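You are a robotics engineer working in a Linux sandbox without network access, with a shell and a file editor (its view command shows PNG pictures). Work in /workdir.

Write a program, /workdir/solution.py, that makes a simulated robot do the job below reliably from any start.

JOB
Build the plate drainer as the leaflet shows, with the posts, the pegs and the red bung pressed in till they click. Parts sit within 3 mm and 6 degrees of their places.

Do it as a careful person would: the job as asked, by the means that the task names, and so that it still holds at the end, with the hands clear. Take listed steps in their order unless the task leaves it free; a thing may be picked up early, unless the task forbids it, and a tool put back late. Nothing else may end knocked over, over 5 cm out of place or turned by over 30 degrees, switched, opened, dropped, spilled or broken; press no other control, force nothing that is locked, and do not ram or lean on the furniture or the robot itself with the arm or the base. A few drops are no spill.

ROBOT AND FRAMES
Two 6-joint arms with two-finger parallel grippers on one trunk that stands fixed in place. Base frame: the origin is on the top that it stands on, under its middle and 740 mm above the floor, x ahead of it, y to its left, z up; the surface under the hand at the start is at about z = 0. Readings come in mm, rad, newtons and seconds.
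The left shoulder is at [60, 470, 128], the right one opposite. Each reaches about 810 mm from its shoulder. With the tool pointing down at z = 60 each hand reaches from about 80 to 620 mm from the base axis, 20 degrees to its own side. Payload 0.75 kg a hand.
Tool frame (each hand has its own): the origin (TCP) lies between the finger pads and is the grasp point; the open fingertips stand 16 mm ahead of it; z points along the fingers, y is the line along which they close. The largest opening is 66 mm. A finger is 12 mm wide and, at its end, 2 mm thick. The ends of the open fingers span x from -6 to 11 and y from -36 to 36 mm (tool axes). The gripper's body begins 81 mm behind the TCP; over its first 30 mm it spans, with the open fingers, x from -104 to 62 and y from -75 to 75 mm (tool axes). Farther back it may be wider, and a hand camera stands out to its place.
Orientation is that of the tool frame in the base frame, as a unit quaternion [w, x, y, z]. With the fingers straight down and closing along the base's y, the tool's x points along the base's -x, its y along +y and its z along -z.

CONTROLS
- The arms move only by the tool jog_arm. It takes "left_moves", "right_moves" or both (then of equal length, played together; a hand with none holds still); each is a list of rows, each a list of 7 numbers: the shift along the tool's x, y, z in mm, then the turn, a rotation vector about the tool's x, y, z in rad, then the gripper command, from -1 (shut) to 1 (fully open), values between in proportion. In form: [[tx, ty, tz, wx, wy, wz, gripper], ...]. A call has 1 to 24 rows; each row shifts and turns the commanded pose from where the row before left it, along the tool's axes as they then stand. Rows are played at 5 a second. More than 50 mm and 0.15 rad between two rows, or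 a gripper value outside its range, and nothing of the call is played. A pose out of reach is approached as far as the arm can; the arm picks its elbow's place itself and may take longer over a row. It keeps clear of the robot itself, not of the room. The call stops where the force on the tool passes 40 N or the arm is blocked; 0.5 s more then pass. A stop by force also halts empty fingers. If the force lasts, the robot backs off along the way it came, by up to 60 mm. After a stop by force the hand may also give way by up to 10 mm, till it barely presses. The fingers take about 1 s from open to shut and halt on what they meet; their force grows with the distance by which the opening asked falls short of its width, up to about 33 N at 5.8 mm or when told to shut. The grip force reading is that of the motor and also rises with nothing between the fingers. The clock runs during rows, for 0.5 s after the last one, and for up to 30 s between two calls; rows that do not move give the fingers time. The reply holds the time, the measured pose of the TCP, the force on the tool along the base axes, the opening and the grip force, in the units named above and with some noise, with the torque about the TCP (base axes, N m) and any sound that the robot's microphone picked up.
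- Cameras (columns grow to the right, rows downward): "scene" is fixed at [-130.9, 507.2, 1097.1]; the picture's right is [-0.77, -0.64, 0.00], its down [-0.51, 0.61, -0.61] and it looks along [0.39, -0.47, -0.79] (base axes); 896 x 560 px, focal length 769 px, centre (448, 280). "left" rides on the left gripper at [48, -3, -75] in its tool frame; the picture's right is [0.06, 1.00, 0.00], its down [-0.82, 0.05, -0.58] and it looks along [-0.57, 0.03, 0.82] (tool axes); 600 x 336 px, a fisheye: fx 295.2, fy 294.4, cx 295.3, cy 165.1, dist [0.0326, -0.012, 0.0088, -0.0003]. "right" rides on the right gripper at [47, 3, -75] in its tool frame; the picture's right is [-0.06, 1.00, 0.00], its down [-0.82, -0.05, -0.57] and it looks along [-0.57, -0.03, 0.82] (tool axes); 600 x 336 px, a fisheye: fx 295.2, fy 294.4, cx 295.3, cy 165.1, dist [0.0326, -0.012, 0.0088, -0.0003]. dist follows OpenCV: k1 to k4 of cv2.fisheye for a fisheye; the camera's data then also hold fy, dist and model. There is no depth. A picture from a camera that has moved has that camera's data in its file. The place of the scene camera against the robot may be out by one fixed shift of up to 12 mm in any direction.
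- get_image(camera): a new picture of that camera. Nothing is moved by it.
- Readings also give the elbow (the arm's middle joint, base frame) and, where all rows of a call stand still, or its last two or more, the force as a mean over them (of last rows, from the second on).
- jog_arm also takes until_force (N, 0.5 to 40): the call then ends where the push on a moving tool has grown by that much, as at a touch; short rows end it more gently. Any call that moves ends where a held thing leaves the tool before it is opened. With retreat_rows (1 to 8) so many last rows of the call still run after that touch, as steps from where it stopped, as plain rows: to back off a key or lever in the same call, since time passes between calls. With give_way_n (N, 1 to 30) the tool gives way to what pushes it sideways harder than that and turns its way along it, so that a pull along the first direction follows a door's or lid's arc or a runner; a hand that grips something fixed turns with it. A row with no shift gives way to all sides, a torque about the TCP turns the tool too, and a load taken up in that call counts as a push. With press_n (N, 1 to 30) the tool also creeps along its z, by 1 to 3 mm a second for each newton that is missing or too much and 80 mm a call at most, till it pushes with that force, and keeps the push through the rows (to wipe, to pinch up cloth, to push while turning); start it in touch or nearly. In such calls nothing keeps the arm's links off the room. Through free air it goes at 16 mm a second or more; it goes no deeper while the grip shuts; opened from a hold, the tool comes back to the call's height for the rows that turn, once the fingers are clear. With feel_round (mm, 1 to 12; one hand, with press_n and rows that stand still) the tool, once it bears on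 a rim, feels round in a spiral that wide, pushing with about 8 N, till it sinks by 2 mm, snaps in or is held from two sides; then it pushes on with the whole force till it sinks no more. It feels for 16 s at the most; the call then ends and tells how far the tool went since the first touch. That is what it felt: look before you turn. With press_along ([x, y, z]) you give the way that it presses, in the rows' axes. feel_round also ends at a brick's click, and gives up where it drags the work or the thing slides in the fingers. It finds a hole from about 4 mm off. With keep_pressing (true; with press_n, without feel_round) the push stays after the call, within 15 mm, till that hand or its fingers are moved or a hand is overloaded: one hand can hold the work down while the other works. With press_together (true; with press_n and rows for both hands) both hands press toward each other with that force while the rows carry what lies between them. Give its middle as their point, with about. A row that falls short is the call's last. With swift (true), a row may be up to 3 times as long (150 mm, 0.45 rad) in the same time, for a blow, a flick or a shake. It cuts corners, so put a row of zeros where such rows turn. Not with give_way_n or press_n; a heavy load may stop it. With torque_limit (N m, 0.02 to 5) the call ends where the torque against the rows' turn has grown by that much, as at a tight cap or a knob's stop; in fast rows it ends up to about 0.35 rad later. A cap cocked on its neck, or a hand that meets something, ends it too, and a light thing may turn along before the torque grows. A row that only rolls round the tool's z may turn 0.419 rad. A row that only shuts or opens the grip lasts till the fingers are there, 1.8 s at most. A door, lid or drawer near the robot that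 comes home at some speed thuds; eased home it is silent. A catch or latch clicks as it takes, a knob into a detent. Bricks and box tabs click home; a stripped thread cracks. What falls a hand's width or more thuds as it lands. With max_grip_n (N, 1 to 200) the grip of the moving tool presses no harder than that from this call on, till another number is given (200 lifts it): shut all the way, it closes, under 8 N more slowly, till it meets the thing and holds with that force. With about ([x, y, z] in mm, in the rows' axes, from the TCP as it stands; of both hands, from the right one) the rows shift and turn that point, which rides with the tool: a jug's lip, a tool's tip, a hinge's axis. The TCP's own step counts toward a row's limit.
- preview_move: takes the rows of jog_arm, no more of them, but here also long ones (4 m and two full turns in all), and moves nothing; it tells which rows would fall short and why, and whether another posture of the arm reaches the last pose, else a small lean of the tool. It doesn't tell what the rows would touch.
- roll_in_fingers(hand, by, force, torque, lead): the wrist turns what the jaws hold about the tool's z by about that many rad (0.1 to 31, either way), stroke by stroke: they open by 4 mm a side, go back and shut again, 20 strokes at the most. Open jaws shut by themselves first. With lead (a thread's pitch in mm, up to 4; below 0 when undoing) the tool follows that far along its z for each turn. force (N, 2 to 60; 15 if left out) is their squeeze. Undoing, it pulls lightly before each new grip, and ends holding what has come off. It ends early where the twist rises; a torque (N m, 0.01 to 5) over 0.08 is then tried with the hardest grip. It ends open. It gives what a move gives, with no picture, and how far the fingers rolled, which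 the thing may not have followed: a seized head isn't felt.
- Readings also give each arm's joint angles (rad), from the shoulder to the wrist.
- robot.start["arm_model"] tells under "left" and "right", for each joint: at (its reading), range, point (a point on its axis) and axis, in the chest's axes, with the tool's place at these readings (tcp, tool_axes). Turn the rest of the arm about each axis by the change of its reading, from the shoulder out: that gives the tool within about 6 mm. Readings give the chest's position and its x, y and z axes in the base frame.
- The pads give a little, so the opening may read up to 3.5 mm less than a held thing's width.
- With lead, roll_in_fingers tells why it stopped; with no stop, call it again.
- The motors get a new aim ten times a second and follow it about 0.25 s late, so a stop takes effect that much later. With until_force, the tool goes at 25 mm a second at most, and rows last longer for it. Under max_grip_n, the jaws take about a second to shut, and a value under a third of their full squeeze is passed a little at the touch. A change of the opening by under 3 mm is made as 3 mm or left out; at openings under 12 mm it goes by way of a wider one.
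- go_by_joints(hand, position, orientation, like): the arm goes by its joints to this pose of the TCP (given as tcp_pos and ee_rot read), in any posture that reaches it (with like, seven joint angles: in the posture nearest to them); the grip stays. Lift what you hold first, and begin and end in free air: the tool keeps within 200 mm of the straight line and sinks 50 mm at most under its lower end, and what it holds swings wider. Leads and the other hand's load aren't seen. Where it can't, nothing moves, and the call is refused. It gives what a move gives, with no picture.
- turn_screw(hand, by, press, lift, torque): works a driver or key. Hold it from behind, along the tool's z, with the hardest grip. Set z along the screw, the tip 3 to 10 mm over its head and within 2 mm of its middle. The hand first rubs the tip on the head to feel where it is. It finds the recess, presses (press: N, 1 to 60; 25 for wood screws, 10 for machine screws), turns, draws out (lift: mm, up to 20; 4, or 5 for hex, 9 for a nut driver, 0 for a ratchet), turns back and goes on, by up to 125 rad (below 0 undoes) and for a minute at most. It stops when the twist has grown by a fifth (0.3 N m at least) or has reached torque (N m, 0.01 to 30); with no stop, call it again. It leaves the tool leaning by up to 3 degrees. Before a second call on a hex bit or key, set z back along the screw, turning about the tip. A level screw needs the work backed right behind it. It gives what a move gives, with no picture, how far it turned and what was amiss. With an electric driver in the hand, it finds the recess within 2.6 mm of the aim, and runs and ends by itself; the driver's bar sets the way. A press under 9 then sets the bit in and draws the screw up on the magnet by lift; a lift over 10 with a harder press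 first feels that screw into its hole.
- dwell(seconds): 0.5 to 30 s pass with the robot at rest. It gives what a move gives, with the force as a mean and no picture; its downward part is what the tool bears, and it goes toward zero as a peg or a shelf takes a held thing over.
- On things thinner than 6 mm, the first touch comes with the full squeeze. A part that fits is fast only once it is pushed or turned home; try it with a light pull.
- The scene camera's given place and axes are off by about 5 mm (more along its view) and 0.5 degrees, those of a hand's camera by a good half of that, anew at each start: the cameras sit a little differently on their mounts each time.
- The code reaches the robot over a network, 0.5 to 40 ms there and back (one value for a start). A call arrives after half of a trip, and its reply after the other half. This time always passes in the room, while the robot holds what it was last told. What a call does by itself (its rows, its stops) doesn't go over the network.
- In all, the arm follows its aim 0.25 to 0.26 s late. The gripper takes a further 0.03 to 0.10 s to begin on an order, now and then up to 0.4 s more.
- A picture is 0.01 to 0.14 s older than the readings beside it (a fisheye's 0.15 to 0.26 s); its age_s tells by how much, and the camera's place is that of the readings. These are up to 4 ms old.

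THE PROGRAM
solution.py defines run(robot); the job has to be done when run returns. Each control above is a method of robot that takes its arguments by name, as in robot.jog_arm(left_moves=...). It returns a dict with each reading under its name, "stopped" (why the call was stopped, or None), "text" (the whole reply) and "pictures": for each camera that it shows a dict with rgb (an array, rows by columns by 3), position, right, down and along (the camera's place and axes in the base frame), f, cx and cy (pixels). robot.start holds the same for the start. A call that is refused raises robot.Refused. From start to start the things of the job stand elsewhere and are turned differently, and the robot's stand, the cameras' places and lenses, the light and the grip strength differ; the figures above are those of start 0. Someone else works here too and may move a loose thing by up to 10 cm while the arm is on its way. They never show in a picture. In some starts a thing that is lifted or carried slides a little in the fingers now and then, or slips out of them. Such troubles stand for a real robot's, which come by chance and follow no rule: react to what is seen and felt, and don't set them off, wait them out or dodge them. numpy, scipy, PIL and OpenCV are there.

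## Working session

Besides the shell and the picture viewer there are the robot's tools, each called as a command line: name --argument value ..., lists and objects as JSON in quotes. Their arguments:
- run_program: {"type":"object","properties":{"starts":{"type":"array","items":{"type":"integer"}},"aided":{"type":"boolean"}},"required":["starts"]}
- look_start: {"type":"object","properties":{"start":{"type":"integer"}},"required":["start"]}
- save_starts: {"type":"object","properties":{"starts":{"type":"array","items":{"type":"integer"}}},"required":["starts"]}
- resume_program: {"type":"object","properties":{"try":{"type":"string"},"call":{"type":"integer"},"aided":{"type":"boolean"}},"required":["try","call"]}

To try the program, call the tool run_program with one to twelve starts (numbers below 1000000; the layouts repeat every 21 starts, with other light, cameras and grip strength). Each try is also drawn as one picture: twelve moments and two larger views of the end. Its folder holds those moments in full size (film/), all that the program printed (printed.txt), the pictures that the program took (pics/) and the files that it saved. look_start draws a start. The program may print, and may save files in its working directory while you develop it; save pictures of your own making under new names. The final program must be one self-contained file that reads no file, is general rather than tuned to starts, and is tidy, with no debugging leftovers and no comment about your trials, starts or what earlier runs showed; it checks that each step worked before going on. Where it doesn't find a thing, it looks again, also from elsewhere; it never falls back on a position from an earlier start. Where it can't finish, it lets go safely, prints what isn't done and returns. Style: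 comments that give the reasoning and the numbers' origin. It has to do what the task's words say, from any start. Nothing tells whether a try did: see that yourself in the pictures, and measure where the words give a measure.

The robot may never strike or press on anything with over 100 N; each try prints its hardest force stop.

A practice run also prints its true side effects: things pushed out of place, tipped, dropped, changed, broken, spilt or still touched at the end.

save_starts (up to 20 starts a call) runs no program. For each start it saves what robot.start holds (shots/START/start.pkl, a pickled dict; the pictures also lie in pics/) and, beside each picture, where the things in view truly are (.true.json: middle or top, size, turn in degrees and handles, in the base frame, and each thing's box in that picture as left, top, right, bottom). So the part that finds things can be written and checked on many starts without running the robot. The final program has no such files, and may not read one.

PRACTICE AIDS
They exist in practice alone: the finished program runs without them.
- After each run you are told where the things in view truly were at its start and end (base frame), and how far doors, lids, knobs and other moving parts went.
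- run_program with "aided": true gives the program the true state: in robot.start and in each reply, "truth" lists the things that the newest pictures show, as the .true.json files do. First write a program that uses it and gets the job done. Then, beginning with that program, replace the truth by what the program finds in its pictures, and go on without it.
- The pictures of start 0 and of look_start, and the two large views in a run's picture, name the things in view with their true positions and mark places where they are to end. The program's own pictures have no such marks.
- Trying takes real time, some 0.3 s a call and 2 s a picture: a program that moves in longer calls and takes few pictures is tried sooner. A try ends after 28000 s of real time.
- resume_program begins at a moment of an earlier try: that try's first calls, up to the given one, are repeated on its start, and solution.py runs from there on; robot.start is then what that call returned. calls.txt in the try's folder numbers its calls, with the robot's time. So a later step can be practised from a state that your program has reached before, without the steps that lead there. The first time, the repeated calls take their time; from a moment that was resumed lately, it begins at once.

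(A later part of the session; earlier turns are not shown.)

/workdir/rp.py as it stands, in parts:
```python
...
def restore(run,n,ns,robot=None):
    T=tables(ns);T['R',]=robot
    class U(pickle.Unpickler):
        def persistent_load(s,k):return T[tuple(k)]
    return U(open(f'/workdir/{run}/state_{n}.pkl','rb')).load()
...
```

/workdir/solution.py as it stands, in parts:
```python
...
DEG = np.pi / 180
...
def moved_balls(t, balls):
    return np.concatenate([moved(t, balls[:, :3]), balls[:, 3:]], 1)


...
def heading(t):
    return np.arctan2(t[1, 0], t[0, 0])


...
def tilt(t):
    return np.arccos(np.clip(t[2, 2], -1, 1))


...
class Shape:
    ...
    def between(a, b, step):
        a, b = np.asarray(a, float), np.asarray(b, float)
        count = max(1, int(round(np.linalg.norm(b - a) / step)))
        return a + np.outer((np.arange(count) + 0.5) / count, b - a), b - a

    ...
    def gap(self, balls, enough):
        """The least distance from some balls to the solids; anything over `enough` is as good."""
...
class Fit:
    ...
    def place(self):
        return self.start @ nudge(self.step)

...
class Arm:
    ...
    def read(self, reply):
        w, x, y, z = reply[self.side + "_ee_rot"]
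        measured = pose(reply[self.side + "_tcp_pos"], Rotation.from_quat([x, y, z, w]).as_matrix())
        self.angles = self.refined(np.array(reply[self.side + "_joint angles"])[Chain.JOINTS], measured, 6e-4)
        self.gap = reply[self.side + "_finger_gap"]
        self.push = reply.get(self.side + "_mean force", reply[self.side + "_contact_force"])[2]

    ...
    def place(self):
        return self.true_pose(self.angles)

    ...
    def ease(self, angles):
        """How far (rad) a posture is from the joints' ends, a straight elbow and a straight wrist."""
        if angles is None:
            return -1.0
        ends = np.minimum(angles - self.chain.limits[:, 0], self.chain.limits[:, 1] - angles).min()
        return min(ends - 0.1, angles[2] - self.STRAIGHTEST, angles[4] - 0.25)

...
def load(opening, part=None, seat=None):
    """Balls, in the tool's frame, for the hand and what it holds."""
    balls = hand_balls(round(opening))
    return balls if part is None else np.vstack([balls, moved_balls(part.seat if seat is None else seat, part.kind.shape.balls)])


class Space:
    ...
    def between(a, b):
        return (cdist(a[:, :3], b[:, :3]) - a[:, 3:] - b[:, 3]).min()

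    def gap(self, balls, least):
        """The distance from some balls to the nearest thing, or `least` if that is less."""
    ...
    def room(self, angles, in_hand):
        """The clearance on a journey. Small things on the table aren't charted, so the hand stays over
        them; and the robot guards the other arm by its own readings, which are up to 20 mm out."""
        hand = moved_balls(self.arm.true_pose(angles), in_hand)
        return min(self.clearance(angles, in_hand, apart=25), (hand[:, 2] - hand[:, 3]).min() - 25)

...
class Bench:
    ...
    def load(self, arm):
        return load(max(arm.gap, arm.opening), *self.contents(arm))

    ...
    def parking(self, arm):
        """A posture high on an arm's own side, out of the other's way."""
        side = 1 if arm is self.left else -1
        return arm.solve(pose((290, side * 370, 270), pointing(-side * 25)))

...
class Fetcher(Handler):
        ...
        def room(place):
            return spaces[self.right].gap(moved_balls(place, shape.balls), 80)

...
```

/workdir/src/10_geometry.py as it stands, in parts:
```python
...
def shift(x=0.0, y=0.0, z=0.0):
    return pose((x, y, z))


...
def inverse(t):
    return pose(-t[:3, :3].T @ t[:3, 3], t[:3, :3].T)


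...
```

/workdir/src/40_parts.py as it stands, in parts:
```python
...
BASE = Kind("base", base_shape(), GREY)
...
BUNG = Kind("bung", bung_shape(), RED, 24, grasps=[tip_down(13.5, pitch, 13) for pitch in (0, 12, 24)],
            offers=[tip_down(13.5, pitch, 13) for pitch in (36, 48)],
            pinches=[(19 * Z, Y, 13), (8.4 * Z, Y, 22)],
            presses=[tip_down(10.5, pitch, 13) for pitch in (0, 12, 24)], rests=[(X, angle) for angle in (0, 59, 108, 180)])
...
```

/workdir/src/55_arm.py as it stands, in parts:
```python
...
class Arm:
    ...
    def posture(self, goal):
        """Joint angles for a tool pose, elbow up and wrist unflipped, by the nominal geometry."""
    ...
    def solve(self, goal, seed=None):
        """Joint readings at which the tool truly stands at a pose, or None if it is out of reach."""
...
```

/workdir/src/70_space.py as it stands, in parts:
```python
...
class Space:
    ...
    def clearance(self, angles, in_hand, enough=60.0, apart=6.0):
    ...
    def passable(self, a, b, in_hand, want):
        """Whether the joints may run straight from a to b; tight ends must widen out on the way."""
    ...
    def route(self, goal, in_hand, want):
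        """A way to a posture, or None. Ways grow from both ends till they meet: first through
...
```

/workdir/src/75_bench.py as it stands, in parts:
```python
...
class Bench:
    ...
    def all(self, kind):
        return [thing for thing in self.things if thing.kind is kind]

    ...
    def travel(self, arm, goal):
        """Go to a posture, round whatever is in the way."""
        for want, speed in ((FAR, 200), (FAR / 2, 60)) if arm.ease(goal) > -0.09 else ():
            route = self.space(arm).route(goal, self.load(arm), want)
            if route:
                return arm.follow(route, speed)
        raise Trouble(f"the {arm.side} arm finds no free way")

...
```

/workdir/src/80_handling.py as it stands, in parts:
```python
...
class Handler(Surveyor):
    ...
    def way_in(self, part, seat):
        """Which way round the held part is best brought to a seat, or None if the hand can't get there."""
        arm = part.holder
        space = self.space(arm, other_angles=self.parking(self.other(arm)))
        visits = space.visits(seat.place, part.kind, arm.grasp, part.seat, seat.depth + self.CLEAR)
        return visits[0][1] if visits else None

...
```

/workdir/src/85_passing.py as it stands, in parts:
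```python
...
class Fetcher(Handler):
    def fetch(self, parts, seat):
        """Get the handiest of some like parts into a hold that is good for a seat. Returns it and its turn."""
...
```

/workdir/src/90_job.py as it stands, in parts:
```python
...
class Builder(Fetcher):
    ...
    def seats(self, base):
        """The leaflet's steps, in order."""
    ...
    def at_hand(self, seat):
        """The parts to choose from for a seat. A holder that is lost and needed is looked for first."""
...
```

```bash
cd /workdir && python3 rp.py runs/025_start104 94 2>&1 | tail -1; cat > t30.py <<'EOF'
import sys,os
os.makedirs('/tmp/t30',exist_ok=True)
import rp
ns={'__name__':'sol'};exec(open('/workdir/solution.py').read(),ns);globals().update({k:v for k,v in ns.items() if not k.startswith('__')})
os.chdir('/tmp/t30')
B=rp.restore('runs/025_start104',94,ns)
for t in B.things:
    if t.holder is None:print(t.kind.name,t.place[:3,3],round(heading(t.place)/DEG,1),round(tilt(t.place)/DEG,1),t.lost)
for arm in B.arms:
    space=B.space(arm);print(arm.side,arm.angles,arm.place[:3,3],arm.place[:3,2],arm.ease(arm.angles),'park',B.parking(arm),space.room(B.parking(arm),B.load(arm)))
    balls=arm.balls(arm.angles,B.load(arm));n=len(B.load(arm))
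    print({k.name:round(k.shape.gap(moved_balls(b,balls),50)-k.berth,1) for k,b in space.solids if k.shape.gap(moved_balls(b,balls),50)<50},'own',space.between(balls[:-n][:-3],balls[-n:])+20,'other',space.between(balls,space.other_arm),'room',space.room(arm.angles,B.load(arm)))
EOF
python3 t30.py
```

```text
real 34 rss 172 cpu 38Traceback (most recent call last):
  File "/workdir/t30.py", line 6, in <module>
    B=rp.restore('runs/025_start104',94,ns)
  File "/workdir/rp.py", line 24, in restore
    return U(open(f'/workdir/{run}/state_{n}.pkl','rb')).load()
             ~~~~^^^^^^^^^^^^^^^^^^^^^^^^^^^^^^^^^^^^^^
FileNotFoundError: [Errno 2] No such file or directory: '/workdir/runs/025_start104/state_94.pkl'
```

```bash
cd /workdir && python3 rp.py runs/025_start104 74 2>&1 | tail -1; sed -i 's/,94,ns/,74,ns/' t30.py; cat >> t30.py <<'EOF'
part=B.all(BUNG)[0];arm=part.holder;seat=next(B.seats(B.all(BASE)[0]));turn=B.way_in(part,seat)
goal=seat.place@turn@shift(z=seat.depth+20)@inverse(part.seat);q=arm.solve(goal);print(q,arm.ease(q),B.space(arm).room(q,B.load(arm)),B.space(arm).clearance(q,B.load(arm)))
g0=seat.place@turn@inverse(part.seat);print(arm.posture(goal),arm.posture(g0),arm.solve(g0),arm.solve(goal,arm.solve(g0)))
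EOF
python3 t30.py
```

```text
real 38 rss 169 cpu 41
trunk [0. 0. 0.] 0.0 0.0 False
base [ 387.93 -196.9     0.  ] -89.0 0.0 False
room [ 737.07 -586.1     0.  ] -0.4 0.0 False
leaflet [ 526.07 -202.37    0.  ] 0.2 0.0 False
leaflet [539.12 512.78   0.  ] -0.4 0.0 False
stand [342.21  96.95   0.  ] -92.9 0.0 False
block [ 252.91 -446.13    0.  ] -87.1 0.0 False
caddy [ 532.88 -520.18    0.  ] 176.4 0.0 False
long rail [ 231.67 -110.98    0.  ] -96.0 0.0 False
long rail [ 119.8  -128.86    0.  ] 70.8 0.0 False
short rail [616.76 148.08   0.  ] -39.7 0.0 False
short rail [447.22 149.17   0.  ] -89.0 0.0 False
left [ 1.39 -0.15  2.35 -0.21  0.98  2.15] [143.17 240.4   61.06] [ 0.17  0.12 -0.98] 0.6537184582894598 park [ 0.4  -0.37  1.81  0.01  1.65  0.01] 60.0
{} own 76.07509944240789 other 504.2898887904292 room -0.7615709164019151
right [ 0.42 -0.33  1.78  0.01  1.68 -0.06] [ 290.01 -366.77  267.07] [-0.01  0.   -1.  ] 0.42206265339395654 park [ 0.41 -0.34  1.77  0.    1.68 -0.06] 24.937252539300005
{'room': np.float64(25.3)} own 74.92652219819439 other 504.28988879042913 room 25.251495184247062
[1.03 0.99 0.51 0.01 1.38 0.04] 0.006849367025590136 5.534066986996766 16.13406698699676
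[ 1.03  1.06  0.38  0.    1.5  -0.  ] [ 1.03  1.03  0.52  0.    1.38 -0.  ] [1.03 0.99 0.6  0.01 1.29 0.04] [1.03 0.99 0.51 0.01 1.38 0.04]
```

```bash
cd /workdir && cat >> t30.py <<'EOF'
sp=B.space(arm);L=B.load(arm);t0=time.time()
print(sp.route(q,L,16),time.time()-t0)
for lean in (.15,.35):
    v=q-np.array([0,lean,0,0,0,0]);print(arm.ease(v),sp.room(v,L),sp.passable(q,v,L,16))
for r in (50,110):
    v=arm.solve(shift(z=r)@arm.place,arm.angles);print(arm.ease(v),sp.room(v,L),sp.passable(arm.angles,v,L,16))
print(arm.solve(goal),goal)
EOF
python3 t30.py | tail -12
```

```text
{'room': np.float64(25.3)} own 74.92652219819439 other 504.28988879042913 room 25.251495184247062
[1.03 0.99 0.51 0.01 1.38 0.04] 0.006849367025590136 5.534066986996766 16.13406698699676
[ 1.03  1.06  0.38  0.    1.5  -0.  ] [ 1.03  1.03  0.52  0.    1.38 -0.  ] [1.03 0.99 0.6  0.01 1.29 0.04] [1.03 0.99 0.51 0.01 1.38 0.04]
[array([1.03, 0.99, 0.51, 0.01, 1.38, 0.04])] 0.08433890342712402
0.006849367025590136 60.0 True
0.006849367025590136 60.0 True
0.7499756931609541 49.18218450326869 True
0.7132450233814692 60.0 True
[1.03 0.99 0.51 0.01 1.38 0.04] [[ -0.5    0.86   0.11 385.48]
 [  0.84   0.52  -0.18 -68.76]
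 [ -0.21   0.    -0.98  67.38]
 [  0.     0.     0.     1.  ]]
```

```bash
cd /workdir && cat >> t30.py <<'EOF'
import types
for a in B.arms:a.follow=lambda *x:print('FOLLOW',x)
try:
    p,turn=B.fetch(B.at_hand(seat),seat);print(turn)
    g=seat.place @ turn @ shift(0,0,seat.depth+B.CLEAR) @ inverse(part.seat);q=arm.solve(g);print(g,q,arm.ease(q));B.travel(arm,q)
except Trouble as e:print(e)
EOF
python3 t30.py | tail -12; cat runs/025_start104/calls.txt | sed -n '70,80p' | cut -c1-200; python3 - <<'EOF'
import pickle
L=pickle.load(open('/workdir/runs/025_start104/log.pkl','rb'))
for i in (72,73,74,75):print(i,L[i][0],L[i][2].get('left_joint angles'),L[i][2].get('right_joint angles'),L[i][2].get('left_finger_gap'))
EOF
```

```text
 [  0.84   0.52  -0.18 -68.76]
 [ -0.21   0.    -0.98  67.38]
 [  0.     0.     0.     1.  ]]
[[ 0.87 -0.5   0.    0.  ]
 [ 0.5   0.87  0.    0.  ]
 [ 0.    0.    1.    0.  ]
 [ 0.    0.    0.    1.  ]]
[[ -0.5    0.86   0.11 385.48]
 [  0.84   0.52  -0.18 -68.76]
 [ -0.21   0.    -0.98  67.38]
 [  0.     0.     0.     1.  ]] [1.03 0.99 0.51 0.01 1.38 0.04] 0.006849367025590136
FOLLOW ([array([1.03, 0.99, 0.51, 0.01, 1.38, 0.04])], 200)
70 124.1 s jog_arm
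71 125.0 s jog_arm
72 126.2 s jog_arm
73 127.5 s jog_arm
74 128.5 s jog_arm
75 129.8 s jog_arm
76 131.1 s jog_arm
77 132.4 s jog_arm
78 133.6 s jog_arm
79 134.9 s jog_arm
80 136.1 s jog_arm
72 jog_arm [1.396, -0.073, 0.0, 2.391, -0.232, 0.86, 2.194] [0.415, -0.333, 0.0, 1.772, 0.009, 1.679, -0.058] 11.1
73 jog_arm [1.391, -0.154, 0.0, 2.353, -0.211, 0.981, 2.154] [0.415, -0.333, 0.0, 1.772, 0.009, 1.679, -0.058] 11.1
74 jog_arm [1.391, -0.155, 0.0, 2.353, -0.211, 0.981, 2.152] [0.415, -0.333, 0.0, 1.772, 0.009, 1.679, -0.058] 11.1
75 jog_arm [1.391, -0.155, 0.0, 2.353, -0.211, 0.981, 2.152] [0.415, -0.335, 0.0, 1.772, 0.009, 1.679, -0.058] 11.1
```

```bash
cd /workdir; ls; wc -l src/*; cat build.sh; cat t30.py; cat rp.py
```

```text
__pycache__
an1.py
an10.py
an11.py
an12.py
an2.py
an3.py
an4.py
an5.py
an6.py
an7.py
an8.py
an9.py
b0.pkl
b1.pkl
b2.pkl
build.sh
drop.py
ds.py
dv.py
e.py
e1.py
e2.py
e3.py
ed.py
fake.py
fr.pkl
geo.py
hs.py
hz.py
jl.py
k0.pkl
kin0.py
lay.py
lg.py
lib0.py
lw.py
m1.py
m2.py
m3.py
m4.py
m5.py
mdl.py
mont.py
none.py
old
ov.py
pics
plan.py
plan2.py
pm.py
prep.py
prof.py
rec.py
rp.py
rq.py
runs
shots
skip.py
solution.py
src
st.py
start0
t1.py
t10.py
t11.py
t12.py
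t13.py
t2.py
t20.py
t21.py
t22.py
t23.py
t24.py
t25.py
t26.py
t27.py
t28.py
t29.py
t3.py
t30.py
t31.py
t32.py
t33.py
t34.py
t35.py
t4.py
t5.py
t6.py
t7.py
t8.py
t9.py
tr.py
v
views.pkl
x0.py
x1.py
x2.py
x3.py
x3b.py
xt.py
    29 src/00_head.py
   101 src/10_geometry.py
   195 src/20_shape.py
   218 src/30_photo.py
   105 src/32_match.py
    40 src/35_hand.py
   282 src/40_parts.py
   335 src/55_arm.py
   116 src/60_chart.py
   140 src/70_space.py
   113 src/75_bench.py
   283 src/77_survey.py
   362 src/80_handling.py
   209 src/85_passing.py
    96 src/90_job.py
  2624 total
#!/bin/bash
# usage: build.sh [experiment file]; without it the final program is built
cd /workdir
if [ -n "$1" ]; then cat src/*.py rec.py "$@" > solution.py; else cat src/*.py > solution.py; fi
python3 -m py_compile solution.py
import sys,os
os.makedirs('/tmp/t30',exist_ok=True)
import rp
ns={'__name__':'sol'};exec(open('/workdir/solution.py').read(),ns);globals().update({k:v for k,v in ns.items() if not k.startswith('__')})
os.chdir('/tmp/t30')
B=rp.restore('runs/025_start104',74,ns)
for t in B.things:
    if t.holder is None:print(t.kind.name,t.place[:3,3],round(heading(t.place)/DEG,1),round(tilt(t.place)/DEG,1),t.lost)
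for arm in B.arms:
    space=B.space(arm);print(arm.side,arm.angles,arm.place[:3,3],arm.place[:3,2],arm.ease(arm.angles),'park',B.parking(arm),space.room(B.parking(arm),B.load(arm)))
    balls=arm.balls(arm.angles,B.load(arm));n=len(B.load(arm))
    print({k.name:round(k.shape.gap(moved_balls(b,balls),50)-k.berth,1) for k,b in space.solids if k.shape.gap(moved_balls(b,balls),50)<50},'own',space.between(balls[:-n][:-3],balls[-n:])+20,'other',space.between(balls,space.other_arm),'room',space.room(arm.angles,B.load(arm)))
part=B.all(BUNG)[0];arm=part.holder;seat=next(B.seats(B.all(BASE)[0]));turn=B.way_in(part,seat)
goal=seat.place@turn@shift(z=seat.depth+20)@inverse(part.seat);q=arm.solve(goal);print(q,arm.ease(q),B.space(arm).room(q,B.load(arm)),B.space(arm).clearance(q,B.load(arm)))
g0=seat.place@turn@inverse(part.seat);print(arm.posture(goal),arm.posture(g0),arm.solve(g0),arm.solve(goal,arm.solve(g0)))
sp=B.space(arm);L=B.load(arm);t0=time.time()
print(sp.route(q,L,16),time.time()-t0)
for lean in (.15,.35):
    v=q-np.array([0,lean,0,0,0,0]);print(arm.ease(v),sp.room(v,L),sp.passable(q,v,L,16))
for r in (50,110):
    v=arm.solve(shift(z=r)@arm.place,arm.angles);print(arm.ease(v),sp.room(v,L),sp.passable(arm.angles,v,L,16))
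print(arm.solve(goal),goal)
import types
for a in B.arms:a.follow=lambda *x:print('FOLLOW',x)
try:
    p,turn=B.fetch(B.at_hand(seat),seat);print(turn)
    g=seat.place @ turn @ shift(0,0,seat.depth+B.CLEAR) @ inverse(part.seat);q=arm.solve(g);print(g,q,arm.ease(q));B.travel(arm,q)
except Trouble as e:print(e)
"""rp.py RUN n1 n2 ... : replays a run's own program on its recorded replies; saves the builder just before call n."""
import pickle,sys,os,io,cv2,numpy as np
def tables(ns):
    K={v.name:v for v in ns.values() if isinstance(v,ns['Kind'])}
    T={('K',n):k for n,k in K.items()}
    for n,k in K.items():
        for f in('grasps','offers','presses'):
            for i,g in enumerate(getattr(k,f)):T['G',n,f,i]=g
    for n,v in ns.items():
        if isinstance(v,type) and v.__module__==ns['Kind'].__module__:T['C',n]=v
    return T
def save(B,ns,path):
    ids={id(v):k for k,v in tables(ns).items()};ids[id(B.left.robot)]=('R',)
    class P(pickle.Pickler):
        def persistent_id(s,o):return ids.get(id(o))
    keep=[a.last_photo for a in B.arms]
    for a in B.arms:a.last_photo=None
    P(open(path,'wb')).dump(B)
    for a,p in zip(B.arms,keep):a.last_photo=p
def restore(run,n,ns,robot=None):
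    T=tables(ns);T['R',]=robot
    class U(pickle.Unpickler):
        def persistent_load(s,k):return T[tuple(k)]
    return U(open(f'/workdir/{run}/state_{n}.pkl','rb')).load()
class Done(BaseException):pass
class Replay:
    class Refused(Exception):pass
    def __init__(s,run,hook=None,at=0):
        s.run=run;s.rec=pickle.load(open(run+'/log.pkl','rb'));s.i=at;s.hook=hook
        s.start=dict(s.rec[0][2]);s.start['pictures']={c:dict(p,rgb=cv2.imread(f'{run}/pics/000_{c}.png')[...,::-1]) for c,p in s.start['pictures'].items()}
    def __getattr__(s,name):
        def f(**k):
            s.i+=1
            if s.hook:s.hook(s.i)
            if s.i>=len(s.rec):raise Done
            n,kk,o=s.rec[s.i]
            if n!=name or set(kk)!=set(k):print('diverged at',s.i);raise Done
            o=dict(o);o['pictures']={c:dict(p,rgb=cv2.imread(f'{s.run}/im/{s.i:04d}_{c}.png')[...,::-1]) for c,p in o['pictures'].items()}
            return o
        return f
if __name__=='__main__':
    run=os.path.abspath(sys.argv[1]);ns={'__name__':'sol'};stops=list(map(int,sys.argv[2:]));exec(open(run+'/solution.py').read(),ns);box=[]
    init=ns['Builder'].__init__
    def init2(B,r):init(B,r);box.append(B)
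    ns['Builder'].__init__=init2
    def hook(i):
        if i in stops:save(box[0],ns,f'{run}/state_{i}.pkl');print('saved',i,flush=True)
        if i>=max(stops):raise Done
    os.makedirs('/tmp/rp%d'%os.getpid());os.chdir('/tmp/rp%d'%os.getpid())
    ns['Rec'].__getattr__=lambda s,n:(lambda **k:(lambda o:(s.log.append((n,k,s._strip(o))),o)[1])(getattr(s._r,n)(**k)))
    ns['snap']=lambda *a:None
    try:ns['run'](Replay(run,hook))
    except Done:pass
```

```bash
cd /workdir; cat src/70_space.py src/75_bench.py
```

```text
# ---------------------------------------------------------------------------------------------
# Planning: postures and ways that keep an arm clear of everything known.
# ---------------------------------------------------------------------------------------------

FAR, NEAR = 16.0, 2.5       # clearances: for quick moves (the tool sags by up to 10 mm), for slow ones
HANDY = 400.0               # an arm works best this far from its shoulder
STANDOFF = 60.0             # the hand comes straight at a part, and leaves it, over this distance


def strain(angles):
    """How unhandy a posture is: a stretched arm and a straight or twisted wrist place badly."""
    return (2 * max(0.9 - angles[2], 0) + 2 * max(0.8 - angles[4], 0) + 0.4 * abs(angles[3])
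            + max(abs(angles[5]) - 2.3, 0) + 2 * max(angles[2] - 2.4, 0))


def effort(a, b):
    return float(np.linalg.norm((a - b) * (1, 1, 1, 0.4, 0.5, 0.3)))


def load(opening, part=None, seat=None):
    """Balls, in the tool's frame, for the hand and what it holds."""
    balls = hand_balls(round(opening))
    return balls if part is None else np.vstack([balls, moved_balls(part.seat if seat is None else seat, part.kind.shape.balls)])


class Space:
    """A snapshot of what one arm has to keep clear of."""

    def __init__(self, arm, things, other_arm):
        self.arm, self.other_arm = arm, other_arm
        self.solids = [(thing.kind, inverse(thing.place)) for thing in things]
        bounds = np.array([thing.kind.shape.bounds for thing in things])
        self.middles = np.array([moved(thing.place, b.mean(0)) for thing, b in zip(things, bounds)])
        self.halves = np.array([abs(thing.place[:3, :3]) @ (b[1] - b[0]) / 2 for thing, b in zip(things, bounds)])

    @staticmethod
    def between(a, b):
        return (cdist(a[:, :3], b[:, :3]) - a[:, 3:] - b[:, 3]).min()

    def gap(self, balls, least):
        """The distance from some balls to the nearest thing, or `least` if that is less."""
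        outside = np.maximum(abs(balls[:, None, :3] - self.middles) - self.halves, 0)
        rough = (np.sqrt(dots(outside, outside)) - balls[:, 3:]).min(0)
        for (kind, back), distance in zip(self.solids, rough):
            if distance < least + kind.berth:
                least = kind.shape.gap(moved_balls(back, balls), least + kind.berth) - kind.berth
        return least

    def clearance(self, angles, in_hand, enough=60.0, apart=6.0):
        balls = self.arm.balls(angles, in_hand)
        links, hand = balls[:-len(in_hand)], balls[-len(in_hand):]
        # Links are drawn generously, so the hand may come right up to those of its own arm.
        own = self.between(links[:-3], hand) + 20
        # Fingertips may graze the table when they take something off it.
        table = (balls[:, 2] - balls[:, 3]).min() + NEAR + 1
        return self.gap(balls, min(enough, own, table, self.between(balls, self.other_arm) - apart))

    def stretch(self, first, last, in_hand, seed=None):
        """The postures at both ends of a straight move, and its clearance; None if it won't do."""
        count, path, least = int(np.linalg.norm(last[:3, 3] - first[:3, 3]) / 15) + 2, [seed], FAR
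        for share in np.linspace(0, 1, count):
            path.append(self.arm.solve(blend(first, last, share), path[-1]))
            if self.arm.ease(path[-1]) < 0:
                return None
            least = min(least, self.clearance(path[-1], in_hand, least))
            if least < NEAR:
                return None
        return path[1], path[-1], least

    def room(self, angles, in_hand):
        """The clearance on a journey. Small things on the table aren't charted, so the hand stays over
        them; and the robot guards the other arm by its own readings, which are up to 20 mm out."""
        hand = moved_balls(self.arm.true_pose(angles), in_hand)
        return min(self.clearance(angles, in_hand, apart=25), (hand[:, 2] - hand[:, 3]).min() - 25)

    def passable(self, a, b, in_hand, want):
        """Whether the joints may run straight from a to b; tight ends must widen out on the way."""
        ends = [self.room(angles, in_hand) - 1.5 for angles in (a, b)]
        probes = np.array([self.arm.balls(angles, in_hand)[:, :3] for angles in np.linspace(a, b, 5)])
        length = 4 * np.linalg.norm(np.diff(probes, axis=0), axis=2).max() + 1e-6
        gone = 0.0
        while gone < length:
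            need = min(want - 1.5, ends[0] + 0.1 * gone, ends[1] + 0.1 * (length - gone))
            spare = self.room(a + (b - a) * gone / length, in_hand) - need
            if spare < 0:
                return False
            gone += max(spare, 8)
        return True

    def route(self, goal, in_hand, want):
        """A way to a posture, or None. Ways grow from both ends till they meet: first through
        higher and drawn-in postures, then through random ones near those reached so far."""
        start, arm, random = self.arm.angles, self.arm, np.random.default_rng(0)
        if self.passable(start, goal, in_hand, want):
            return [goal]
        anchors, trees = [start, goal, (start + goal) / 2], ([[start]], [[goal]])
        vias = [arm.solve(shift(z=rise) @ arm.true_pose(q), q) for q in anchors for rise in (50, 110, 170)]
        vias += [q - np.array([0, lean, 0, 0, 0, 0]) for q in anchors for lean in (0.15, 0.35)]
        vias = sorted((q for q in vias if q is not None), key=lambda q: effort(start, q) + effort(q, goal))
        strays = (tree[random.integers(len(tree))][-1] + random.normal((0, -0.1, -0.1, 0, 0, 0), 0.25)
                  for tree in trees * 150)
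        for via in chain(vias, strays):
            if arm.ease(via) < 0 or self.room(via, in_hand) < want:
                continue
            for tree in trees:
                for way in sorted(tree, key=lambda way: effort(way[-1], via))[:3]:
                    if self.passable(way[-1], via, in_hand, want):
                        tree.append(way + [via])
                        break
            if all(tree[-1][-1] is via for tree in trees):
                return self.shortened(trees[0][-1] + trees[1][-1][-2::-1], in_hand, want)
        return None

    def shortened(self, way, in_hand, want):
        """A way's postures after its first, less those that can be cut out."""
        if len(way) == 1:
            return []
        skip = next((i for i in range(len(way) - 1, 1, -1) if self.passable(way[0], way[i], in_hand, want)), 1)
        return [way[skip]] + self.shortened(way[skip:], in_hand, want)

    def visits(self, frame, kind, grasp, seat, rise, count=5):
        """Ways to have a hand at a part that stands at `frame`: (cost, turn), the best first.

        The open hand must be able to come and go along its fingers, and the shut one to carry the
        part, which has the pose `seat` in the hand, straight up or down over `rise`.
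        """
        postures = [(self.arm.posture(frame @ turn @ inverse(seat)), turn) for turn in kind.turns]
        postures = sorted((p for p in postures if self.arm.ease(p[0]) > -0.25), key=lambda p: strain(p[0]))
        found, shut = [], load(grasp.width)
        for rough, turn in postures:
            tool = frame @ turn @ inverse(seat)
            coming = self.stretch(tool, tool @ shift(z=-STANDOFF), load(grasp.opening), rough)
            lifting = coming and self.stretch(tool, shift(z=rise) @ tool, shut, coming[0])
            if lifting:
                found.append((strain(coming[0]) + 4 / min(coming[2], lifting[2]), turn))
                if len(found) == count:
                    break
        return sorted(found, key=lambda visit: visit[0])


# ---------------------------------------------------------------------------------------------
# The bench: both arms, the things found so far, and looking at them.
# ---------------------------------------------------------------------------------------------

class Bench:
    # The line of sight, in the camera's frame, through the middle of the band above the fingers.
    SIGHT = unit((0, -0.3, 1))

    def __init__(self, robot):
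        self.left, self.right = self.arms = Arm(robot, "left"), Arm(robot, "right")
        self.chart, self.things = Chart(self.arms), [Thing(TRUNK, np.eye(4))]

    def add(self, kind, seat, doubt, holder=None):
        thing = Thing(kind, seat, holder)
        self.things.append(thing)
        self.chart.enter(thing, doubt)
        return thing

    @property
    def known(self):
        return [thing for thing in self.things if not thing.root.lost]

    def all(self, kind):
        return [thing for thing in self.things if thing.kind is kind]

    def contents(self, holder):
        return [thing for thing in self.things if thing.holder is holder]

    def other(self, arm):
        return self.right if arm is self.left else self.left

    def load(self, arm):
        return load(max(arm.gap, arm.opening), *self.contents(arm))

    def space(self, arm, *skip, other_angles=None, other_gap=None):
        other = self.other(arm)
        # A holder that is lost can't be far, so its last place is still kept clear of.
        things = [thing for thing in self.things if thing not in skip and thing.holder is not arm
                  and (not thing.root.lost or self.contents(thing.root))]
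        angles = other.angles if other_angles is None else other_angles
        return Space(arm, things, other.balls(angles, load(other_gap or other.gap)))

    def travel(self, arm, goal):
        """Go to a posture, round whatever is in the way."""
        for want, speed in ((FAR, 200), (FAR / 2, 60)) if arm.ease(goal) > -0.09 else ():
            route = self.space(arm).route(goal, self.load(arm), want)
            if route:
                return arm.follow(route, speed)
        raise Trouble(f"the {arm.side} arm finds no free way")

    def parking(self, arm):
        """A posture high on an arm's own side, out of the other's way."""
        side = 1 if arm is self.left else -1
        return arm.solve(pose((290, side * 370, 270), pointing(-side * 25)))

    def park(self, arm):
        if effort(arm.angles, self.parking(arm)) > 0.1:
            self.travel(arm, self.parking(arm))

    def viewpoints(self, arm, target, distance, pitches=(-10, 10, 28, 45), rolls=(0,), berth=0.0):
        """Postures from which a point is in plain view, the nearest first."""
        space, in_hand, options = self.space(arm), self.load(arm) if self.contents(arm) else load(OPEN), []
        for yaw, pitch, roll in product(range(-180, 180, 20), pitches, rolls):
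            axes = pointing(yaw, pitch, roll)
            tool = pose(target - axes @ moved(arm.mount, self.SIGHT * distance), axes)
            rough = arm.posture(tool)
            if arm.ease(rough) > 0:
                options.append((effort(arm.angles, rough) + strain(rough) + abs(pitch - 10) / 100, tool, rough))
        for _, tool, rough in sorted(options, key=lambda option: option[0]):
            angles = arm.solve(tool, rough)
            if arm.ease(angles) > 0 and space.clearance(angles, in_hand, FAR + 4) > FAR + 3:
                if space.between(arm.balls(angles, in_hand), space.other_arm) > berth:
                    yield angles

    def look_from(self, arm, postures):
        """Go to one of the first few postures, and there open an empty hand out of its camera's way."""
        for angles in islice(postures, 3):
            with suppress(Trouble):
                self.travel(arm, angles)
                if arm.opening < OPEN and not self.contents(arm):
                    arm.open_to(OPEN)
                return True
        return False

    def whole(self, thing):
        """A thing's shape with all that is fast in it, and the things that this stands for."""
        shape, members = thing.kind.shape, [member for member in self.contents(thing) if member.fast]
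        for member in members:
            shape = shape.plus(member.kind.shape, member.seat)
        return shape, [thing] + members

    def in_front(self, photo, members):
        """Everything else that may hide edges in a picture, the other arm included."""
        back, other, body = inverse(photo.camera), self.other(photo.arm), Shape()
        balls = other.balls(other.angles, load(other.gap))
        body.bars = np.c_[balls[:, :3] - balls[:, 3:] * Z, balls[:, :3] + balls[:, 3:] * Z, balls[:, 3] + 1]
        return [(body, back)] + [(thing.kind.shape, back @ thing.place) for thing in self.known if thing not in members]

    def measure(self, thing, photos):
        """Fits of a thing, one for each of the pictures that have enough of it in view."""
        (shape, members), enough = self.whole(thing), max(20, len(thing.kind.shape.samples) / 16)
        views = [View(photo, shape, inverse(photo.camera) @ thing.place, self.in_front(photo, members)) for photo in photos]
        views = [view for view in views if len(view.points) >= 0.7 * enough]
        fits = match(views, self.chart.doubt([view.photo for view in views], thing)) if views else []
        return [fit for fit in fits if fit.count >= enough]

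    def accept(self, thing, fits, least):
        """Correct the chart by those fits that have so much support. Returns {photo: whether it showed the thing}."""
        return {fit.photo: fit.support >= least and self.chart.absorb(thing, fit) for fit in fits}

    def see(self, thing, photo, least=0.5):
        return any(self.accept(thing, self.measure(thing, [photo]), least).values())
```

```bash
cd /workdir; cat src/80_handling.py
```

```text
# ---------------------------------------------------------------------------------------------
# Handling: taking a part, fitting it and pressing it home.
# ---------------------------------------------------------------------------------------------

class Seat:
    """Where a part belongs: a pose on a holder, `depth` mm below its mouth and `throat` mm below its narrows."""

    def __init__(self, kind, holder, where, depth, throat=None):
        self.kind, self.holder, self.where, self.depth, self.throat = kind, holder, where, depth, throat or depth

    @property
    def place(self):
        return self.holder.place @ self.where

    def misfit(self, part):
        """How far the part's tips are from their places, sideways and upward, and its tilt."""
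        off = inverse(self.place) @ part.place
        tips = min((moved(off @ turn, self.kind.tips) - self.kind.tips for turn in self.kind.turns),
                   key=lambda miss: abs(miss).max())
        return np.hypot(tips[:, 0], tips[:, 1]).max(), tips[:, 2].max(), tilt(off)


class Handler(Surveyor):
    CLEAR = 20.0                # parts are carried this far above what they stand in
    PADS = [(PAD_X, 0, 10)]     # the point of the hand that a grasp has to get right

    def jostle(self, thing, mm):
        """Allow for a thing that stands on a level face having been pushed a little."""
        lever = carry(pose(axes=thing.place[:3, :3].T))
        self.chart.loosen(thing, lever @ flat(mm, mm / 3) @ lever.T)

    @staticmethod
    def slip(part, mm):
        """The covariance of a held part's sliding between the pads, and turning about its grasp."""
        lever = carry(inverse(part.seat) @ shift(PAD_X, 0, 8))
        about_x = 1.5 if part.kind is HOOP else 0.15      # a round wire rolls between the pads
        return lever @ spread(np.array([1, 0.1, 1]) * mm, np.array([about_x, 1.5, 0.15]) * mm) @ lever.T

    def track(self, thing, photos):
        """Measure a thing and what it stands in, which may have been pushed. Returns those that showed."""
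        root = thing.root
        # The wider the search, the likelier a fit by chance, so the more support is asked for.
        for mm, least in (1.5, 0.45), (10, 0.55):
            if root.holder:
                self.chart.loosen(root, self.slip(root, mm / 2))
            else:
                self.jostle(root, mm)
            shown = {each: self.accept(each, self.measure(each, photos), least) for each in dict.fromkeys([root, thing])}
            found = {each for each, verdicts in shown.items() if any(verdicts.values())}
            if found or not any(shown.values()):
                break
        return found

    def verify(self, thing):
        """A poor view proves nothing, so a thing counts as lost only after a look from close by."""
        if thing.root.holder:
            raise Trouble(f"the {thing.kind.name} does not show in the hand")
        if not self.confirm(thing):
            self.lose(thing, "is not where it was seen")

    @staticmethod
    def lose(thing, how):
        thing.holder, thing.seat, thing.lost, thing.fast = None, thing.place, True, False
        raise Trouble(f"the {thing.kind.name} {how}")

    def holds(self, arm, part, place, rise, grasps):
        """Those of the grasps that work on the part if it stands at a place: {grasp: (cost, turn)}."""
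        space, found = self.space(arm, part, other_angles=self.parking(self.other(arm))), {}
        for grasp in grasps:
            for cost, turn in space.visits(place, part.kind, grasp, inverse(grasp.tool), rise)[:1]:
                found[grasp] = grasp.cost + cost, turn
        return found

    def rise(self, part):
        """How far a part has to be lifted to be clear of what it stands in or lies among."""
        if isinstance(part.holder, Thing):
            return self.CLEAR + {HOOP: 28, DIVIDER: 20 if part.holder.kind is STAND else 82}.get(part.kind, 20)
        balls = moved_balls(part.place, part.kind.shape.balls)
        space = Space(self.right, [thing for thing in self.known if thing is not part and not thing.kind.berth], None)
        return self.CLEAR + max([10] + [up for up in range(10, 130, 5) if space.gap(balls + (0, 0, up, 0), 4) < 4])

    def reach_for(self, arm, part, grasp, turn):
        """Bring the open hand to a grasp on a part, which is measured anew from close by."""
        def goal(back):
            return part.place @ turn @ grasp.tool @ shift(z=-back)

        arm.open_to(grasp.opening)
        for _ in range(3):
            self.travel(arm, arm.solve(goal(STANDOFF)))
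            if not self.track(part, [arm.photograph()]):
                self.verify(part.root)
                self.park(self.other(arm))
                arm.open_to(grasp.opening)
                self.travel(arm, arm.solve(goal(STANDOFF)))
            if np.linalg.norm(pose_error(goal(STANDOFF), arm.place)[:3]) < 8:
                break
        arm.go(goal(18), speed=100)
        for back in (9, 3.5, 0.5, 0, 0):
            arm.creep(goal(back), self.PADS)
            if np.linalg.norm(moved(arm.place, self.PADS) - moved(goal(0), self.PADS)) < 1.2:
                break
        return six_of(inverse(goal(0)) @ arm.place)

    @staticmethod
    def grips(arm):
        """Whether the fingers are shut on the part. The pads give, so the gap reads up to 3.5 mm less."""
        return max(arm.grasp.width - 4.5, 0.7) < arm.gap < arm.grasp.width + 2.5

    def pick(self, arm, part, grasp, turn):
        """Take a part from where it stands, or from the other hand."""
        other, source, rise = self.other(arm), part.root, self.rise(part)
        handed = part.holder is other
        if not handed:
            self.park(other)
        miss, arm.grasp = self.reach_for(arm, part, grasp, turn), grasp
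        arm.open_to(0)
        if not self.grips(arm):
            self.withdraw(arm)
            self.chart.loosen(part, spread(1.5, 2))
            self.verify(part)
            raise Trouble(f"the {part.kind.name} did not come between the fingers")
        # The pads centre and square the part, but leave it as it was in their own plane.
        part.holder, part.seat = arm, inverse(grasp.tool @ nudge(miss * (1, 0, 1, 0, 1, 0)))
        part.fast, part.taken = False, True
        self.chart.enter(part, spread(0.5, 0.7) + self.slip(part, 1.5))
        if handed:
            self.withdraw(other)
            self.park(other)
        else:
            arm.go(shift(z=rise) @ arm.place, speed=60)
        if source is not part:
            self.jostle(source, 2)

    @staticmethod
    def withdraw(arm):
        arm.open_to(arm.grasp.opening)
        arm.go(arm.place @ shift(z=-STANDOFF), speed=80)

    def watch(self, part, unlike=()):
        """Put the free hand where its camera best tells the places of the held part's tips."""
        arm, watcher = part.holder, self.other(part.holder)
        alike = self.all(LEAFLET) + self.all(ROOM) if part.kind.paint == WHITE else []

        def promise(photo):
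            back = inverse(photo.camera)
            return photo.promise(part.kind.shape, back @ part.place, self.in_front(photo, [part]),
                                 [(thing.kind.shape, back @ thing.place) for thing in alike])

        # A hand sees what it holds foreshortened and in its own shadow, so that counts for little.
        known = np.linalg.inv(spread(0.5, 0.7) + self.slip(part, 3)) + 0.02 * promise(arm.imagine(arm.angles, arm.gap))
        levers = np.vstack([carry(shift(*-tip))[:3] / np.c_[[*part.kind.play, 3]] for tip in part.kind.tips])

        def blur(angles):
            photo = watcher.imagine(angles, OPEN)
            view = inverse(photo.camera) @ part.place
            error = np.linalg.inv(0.3 * promise(photo) + np.linalg.inv(spread(50, 50)))
            error = np.linalg.inv(known + np.linalg.inv(error + Chart.bias(part.kind.shape, view)))
            return np.trace(levers @ error @ levers.T) * 10 ** sum(effort(angles, old) < 0.4 for old in unlike)

        middle = moved(part.place, np.minimum(part.kind.shape.middle, 25))
        options = [angles for distance in (190, 250, 330, 440)
                   for angles in islice(self.viewpoints(watcher, middle, distance, (25, 40, 52, 64), berth=45), 0, 28, 2)]
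        self.look_from(watcher, sorted(options, key=blur))
        return watcher.angles

    def sight(self, part, photos, slip):
        """Measure a held part that has slid by about `slip` mm, or more if the pictures don't agree with that.
        Returns {photo: whether it showed the part}."""
        trials = []
        for mm in (slip, 5, 10):
            self.chart.loosen(part, self.slip(part, mm))
            fits = self.measure(part, photos)
            # The wider the search, the more merit comes by chance.
            trials.append((sum(fit.merit for fit in fits) - mm / 2, fits, self.chart.covariance.copy()))
            if mm > slip and all(fit.support > 0.5 for fit in max(trials, key=lambda trial: trial[0])[1]):
                break
        _, fits, self.chart.covariance = max(trials, key=lambda trial: trial[0])
        return self.accept(part, fits, 0.45)

    def line_up(self, part, seat, goal, viewpoints):
        """Bring the held part to a pose over its seat, by both cameras."""
        arm, there = part.holder, False
        if seat.holder.holder:
            self.jostle(seat.holder, 0.5)
        for _ in range(4):
            self.check_grip(part)
            photos = [self.other(arm).photograph(), arm.photograph()]
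            there, seen = self.track(seat.holder, photos) or there, self.sight(part, photos, 1)
            if not (there and seen.get(photos[0])):
                viewpoints.append(self.watch(part, viewpoints))
                continue
            tips = moved(part.seat, part.kind.tips)
            if abs(moved(arm.place, tips) - moved(goal(), tips))[:, :2].max() < 4:
                break
            arm.go(goal(), speed=60)
        if not there:
            self.lose(seat.holder.root, "is not where it was seen")

    def lower(self, part, goal, seat, stop):
        """Lead the part's tips into a seat and on to `stop`. Returns where they got to, in the part's axes.

        All steps go downward, so that the joints' friction, and with it the force read in free
        air, stays the same from one to the next: up to 4.5 N, while a touch reads 5.5 N or more.
        """
        arm, tips = part.holder, moved(part.seat, part.kind.tips)

        def miss():
            return moved(inverse(goal(0) @ part.seat) @ arm.place, tips) - part.kind.tips

        arm.prime(goal(seat.depth))
        for above in (13, 9, 6.5, 4.5, 3.2, 2.2, 1.5):
            if above < miss()[:, 2].mean() - seat.depth - 1 or above < 5:
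                arm.creep(goal(seat.depth + above), tips)
            if (above < 5 and abs(miss()[:, :2]).max() < 0.5) or (above < 7 and arm.push > 6):
                break
        height = min(miss()[:, 2].mean(), seat.depth + 3)
        while height > stop:
            free, height = miss().mean(0), max(height - (2 if height > seat.throat - 2 else 6), stop)
            arm.creep(goal(height), tips)
            now = miss().mean(0)
            # The wrist is soft: a part that bears on the rim is pushed aside before much force shows.
            if part.kind.slender and now[2] > seat.throat - 10 and (arm.push > 5.5 or np.hypot(*now[:2]) > 3):
                return np.r_[free[:2], seat.depth]
            if arm.push > 6 and height > stop:
                # A chamfer may yet lead it in; aiming deeper instead would push it aside.
                self.press(arm, 12, 2.5)
                height = miss()[:, 2].mean()
                if now[2] - height < 1.2 or arm.clicked:
                    return np.r_[free[:2], now[2]]
        return miss().mean(0)

    @staticmethod
    def press(arm, most, travel):
        """Push down till a click, till so many newtons, or till the tool has sunk by `travel`."""
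        reference = arm.place
        for _ in range(12):
            if arm.clicked or arm.push > most - 1 or reference[2, 3] - arm.place[2, 3] > travel:
                break
            arm.bear_down(reference, min(6, most + 1 - arm.push))
        # Take the load off before the fingers open, or the hand would drop as they do.
        for _ in range(3):
            if arm.push > 6:
                arm.bear_down(reference, 3 - arm.push)

    @staticmethod
    def likeliest(misses, play):
        """Where to aim. The pictures are good to about 0.8 mm, and the spots round a miss are less
        likely; but the arm's steps scatter as much, so one miss proves little."""
        spots = np.mgrid[-4:4.1:0.2, -4:4.1:0.2].transpose(1, 2, 0)
        odds = 1 / (1 + dots(spots, spots) / 4) ** 3
        for miss in misses:
            odds *= 1 - 0.75 * np.exp(-(((spots - miss) / play) ** 4).sum(2))
        return spots.reshape(-1, 2)[cv2.GaussianBlur(odds, (0, 0), 0.8 / 0.2).argmax()]

    def way_in(self, part, seat):
        """Which way round the held part is best brought to a seat, or None if the hand can't get there."""
        arm = part.holder
        space = self.space(arm, other_angles=self.parking(self.other(arm)))
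        visits = space.visits(seat.place, part.kind, arm.grasp, part.seat, seat.depth + self.CLEAR)
        return visits[0][1] if visits else None

    def fit(self, part, seat, turn):
        """Put the held part into its seat and let go of it. Returns whether it clicked."""
        arm, kind, misses, aim = part.holder, part.kind, [], np.zeros(2)

        def goal(height=seat.depth + 14):
            return seat.place @ turn @ shift(*aim, height) @ inverse(part.seat)

        self.park(self.other(arm))
        self.travel(arm, arm.solve(goal(seat.depth + self.CLEAR)))
        viewpoints, arm.clicked = [], False
        for attempt in range(12):
            if attempt % 3 == 0:
                viewpoints.append(self.watch(part, viewpoints))
            aim = self.likeliest(misses, kind.play)
            self.line_up(part, seat, goal, viewpoints)
            try:
                *aside, height = self.lower(part, goal, seat, min(6, seat.depth - 3) if kind.presses else -1.5)
                misses.append(aim + aside)
                if height < max(seat.throat - 4, 8):
                    self.press(arm, *((33, 13) if kind.presses else (12, height - 0.7)))
                    # A part can also swing aside in the fingers, which the readings wouldn't tell.
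                    if arm.clicked or self.shows_in(part, seat, seat.depth - 3 if kind.presses else 4, viewpoints):
                        break
            except Trouble:
                self.check_grip(part)
            arm.go(shift(z=goal(seat.depth + 16)[2, 3] - arm.place[2, 3]) @ arm.place, speed=60)
            self.chart.loosen(part, self.slip(part, 1.5))
        else:
            raise Trouble(f"the {kind.name} does not go in")
        part.holder, part.seat = seat.holder, seat.where @ turn
        self.chart.enter(part, spread(0.2, 0.3) if arm.clicked else spread((0.7, 0.7, 3), 1.2))
        self.withdraw(arm)
        return arm.clicked

    def shows_in(self, part, seat, height, viewpoints):
        """Whether both cameras now show the held part in line with its seat, and at most so high above it."""
        for looks_left in (2, 1, 0):
            photos = [self.other(part.holder).photograph(), part.holder.photograph()]
            self.track(seat.holder, photos)
            seen, (aside, above, _) = self.sight(part, photos, 2), seat.misfit(part)
            # Beside a socket a tip is 10 mm off or more, beside the divider's groove 6 mm.
            if aside > 2 + 2 * min(part.kind.play) or above > height:
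                break
            if seen and all(seen.values()):
                return True
            if looks_left:
                viewpoints.append(self.watch(part, viewpoints))
        return False

    def check_grip(self, part):
        """If the fingers shut on nothing, chart the part as lost and give up the step."""
        part.holder.open_to(0)
        if part.holder.gap < 0.7:
            self.lose(part, "slipped out of the fingers")

    def set_down(self, part, place):
        """Put the held part on the table and let go of it."""
        arm = part.holder

        def goal(height):
            return shift(z=height) @ place @ inverse(part.seat)

        self.travel(arm, arm.solve(goal(self.CLEAR + 10)))
        self.sight(part, [arm.photograph()], 1)
        arm.go(goal(14), speed=60)
        for height in (9, 6, 3.5, 1.5, 0, -1.5, -3):
            arm.creep(goal(height), self.PADS)
            if height < 6 and arm.push > 5.5:
                break
        part.holder, part.seat = None, part.place
        if part.kind.stands and tilt(part.place) < 10 * DEG:
            part.seat = on_table(*part.place[:2, 3], heading(part.place))
        else:
            part.lost = True        # there is no telling how it will come to rest
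        self.chart.enter(part, flat(2, 3))
        self.withdraw(arm)

    def press_home(self, part):
        """Bear on a part that stands in its socket with the fingers' ends. Returns whether it clicked."""
        options = [(cost, arm, grasp, turn) for arm in self.arms
                   for grasp, (cost, turn) in self.holds(arm, part, part.place, 0, part.kind.presses).items()]
        if not options:
            raise Trouble(f"the {part.kind.name} can't be reached to be pressed")
        _, arm, arm.grasp, turn = min(options, key=lambda option: option[0])
        self.park(self.other(arm))
        self.reach_for(arm, part, arm.grasp, turn)
        arm.open_to(0)
        arm.clicked = False
        with suppress(Trouble):
            self.press(arm, 36, 16)
        self.withdraw(arm)
        return arm.clicked

    def inspect(self, part, seat):
        """Measure a part that has been let go of against its seat."""
        if part not in self.track(part, [arm.photograph() for arm in self.arms]):
            self.chart.loosen(part, spread(2, 4))
            self.verify(part)
        return seat.misfit(part)
```

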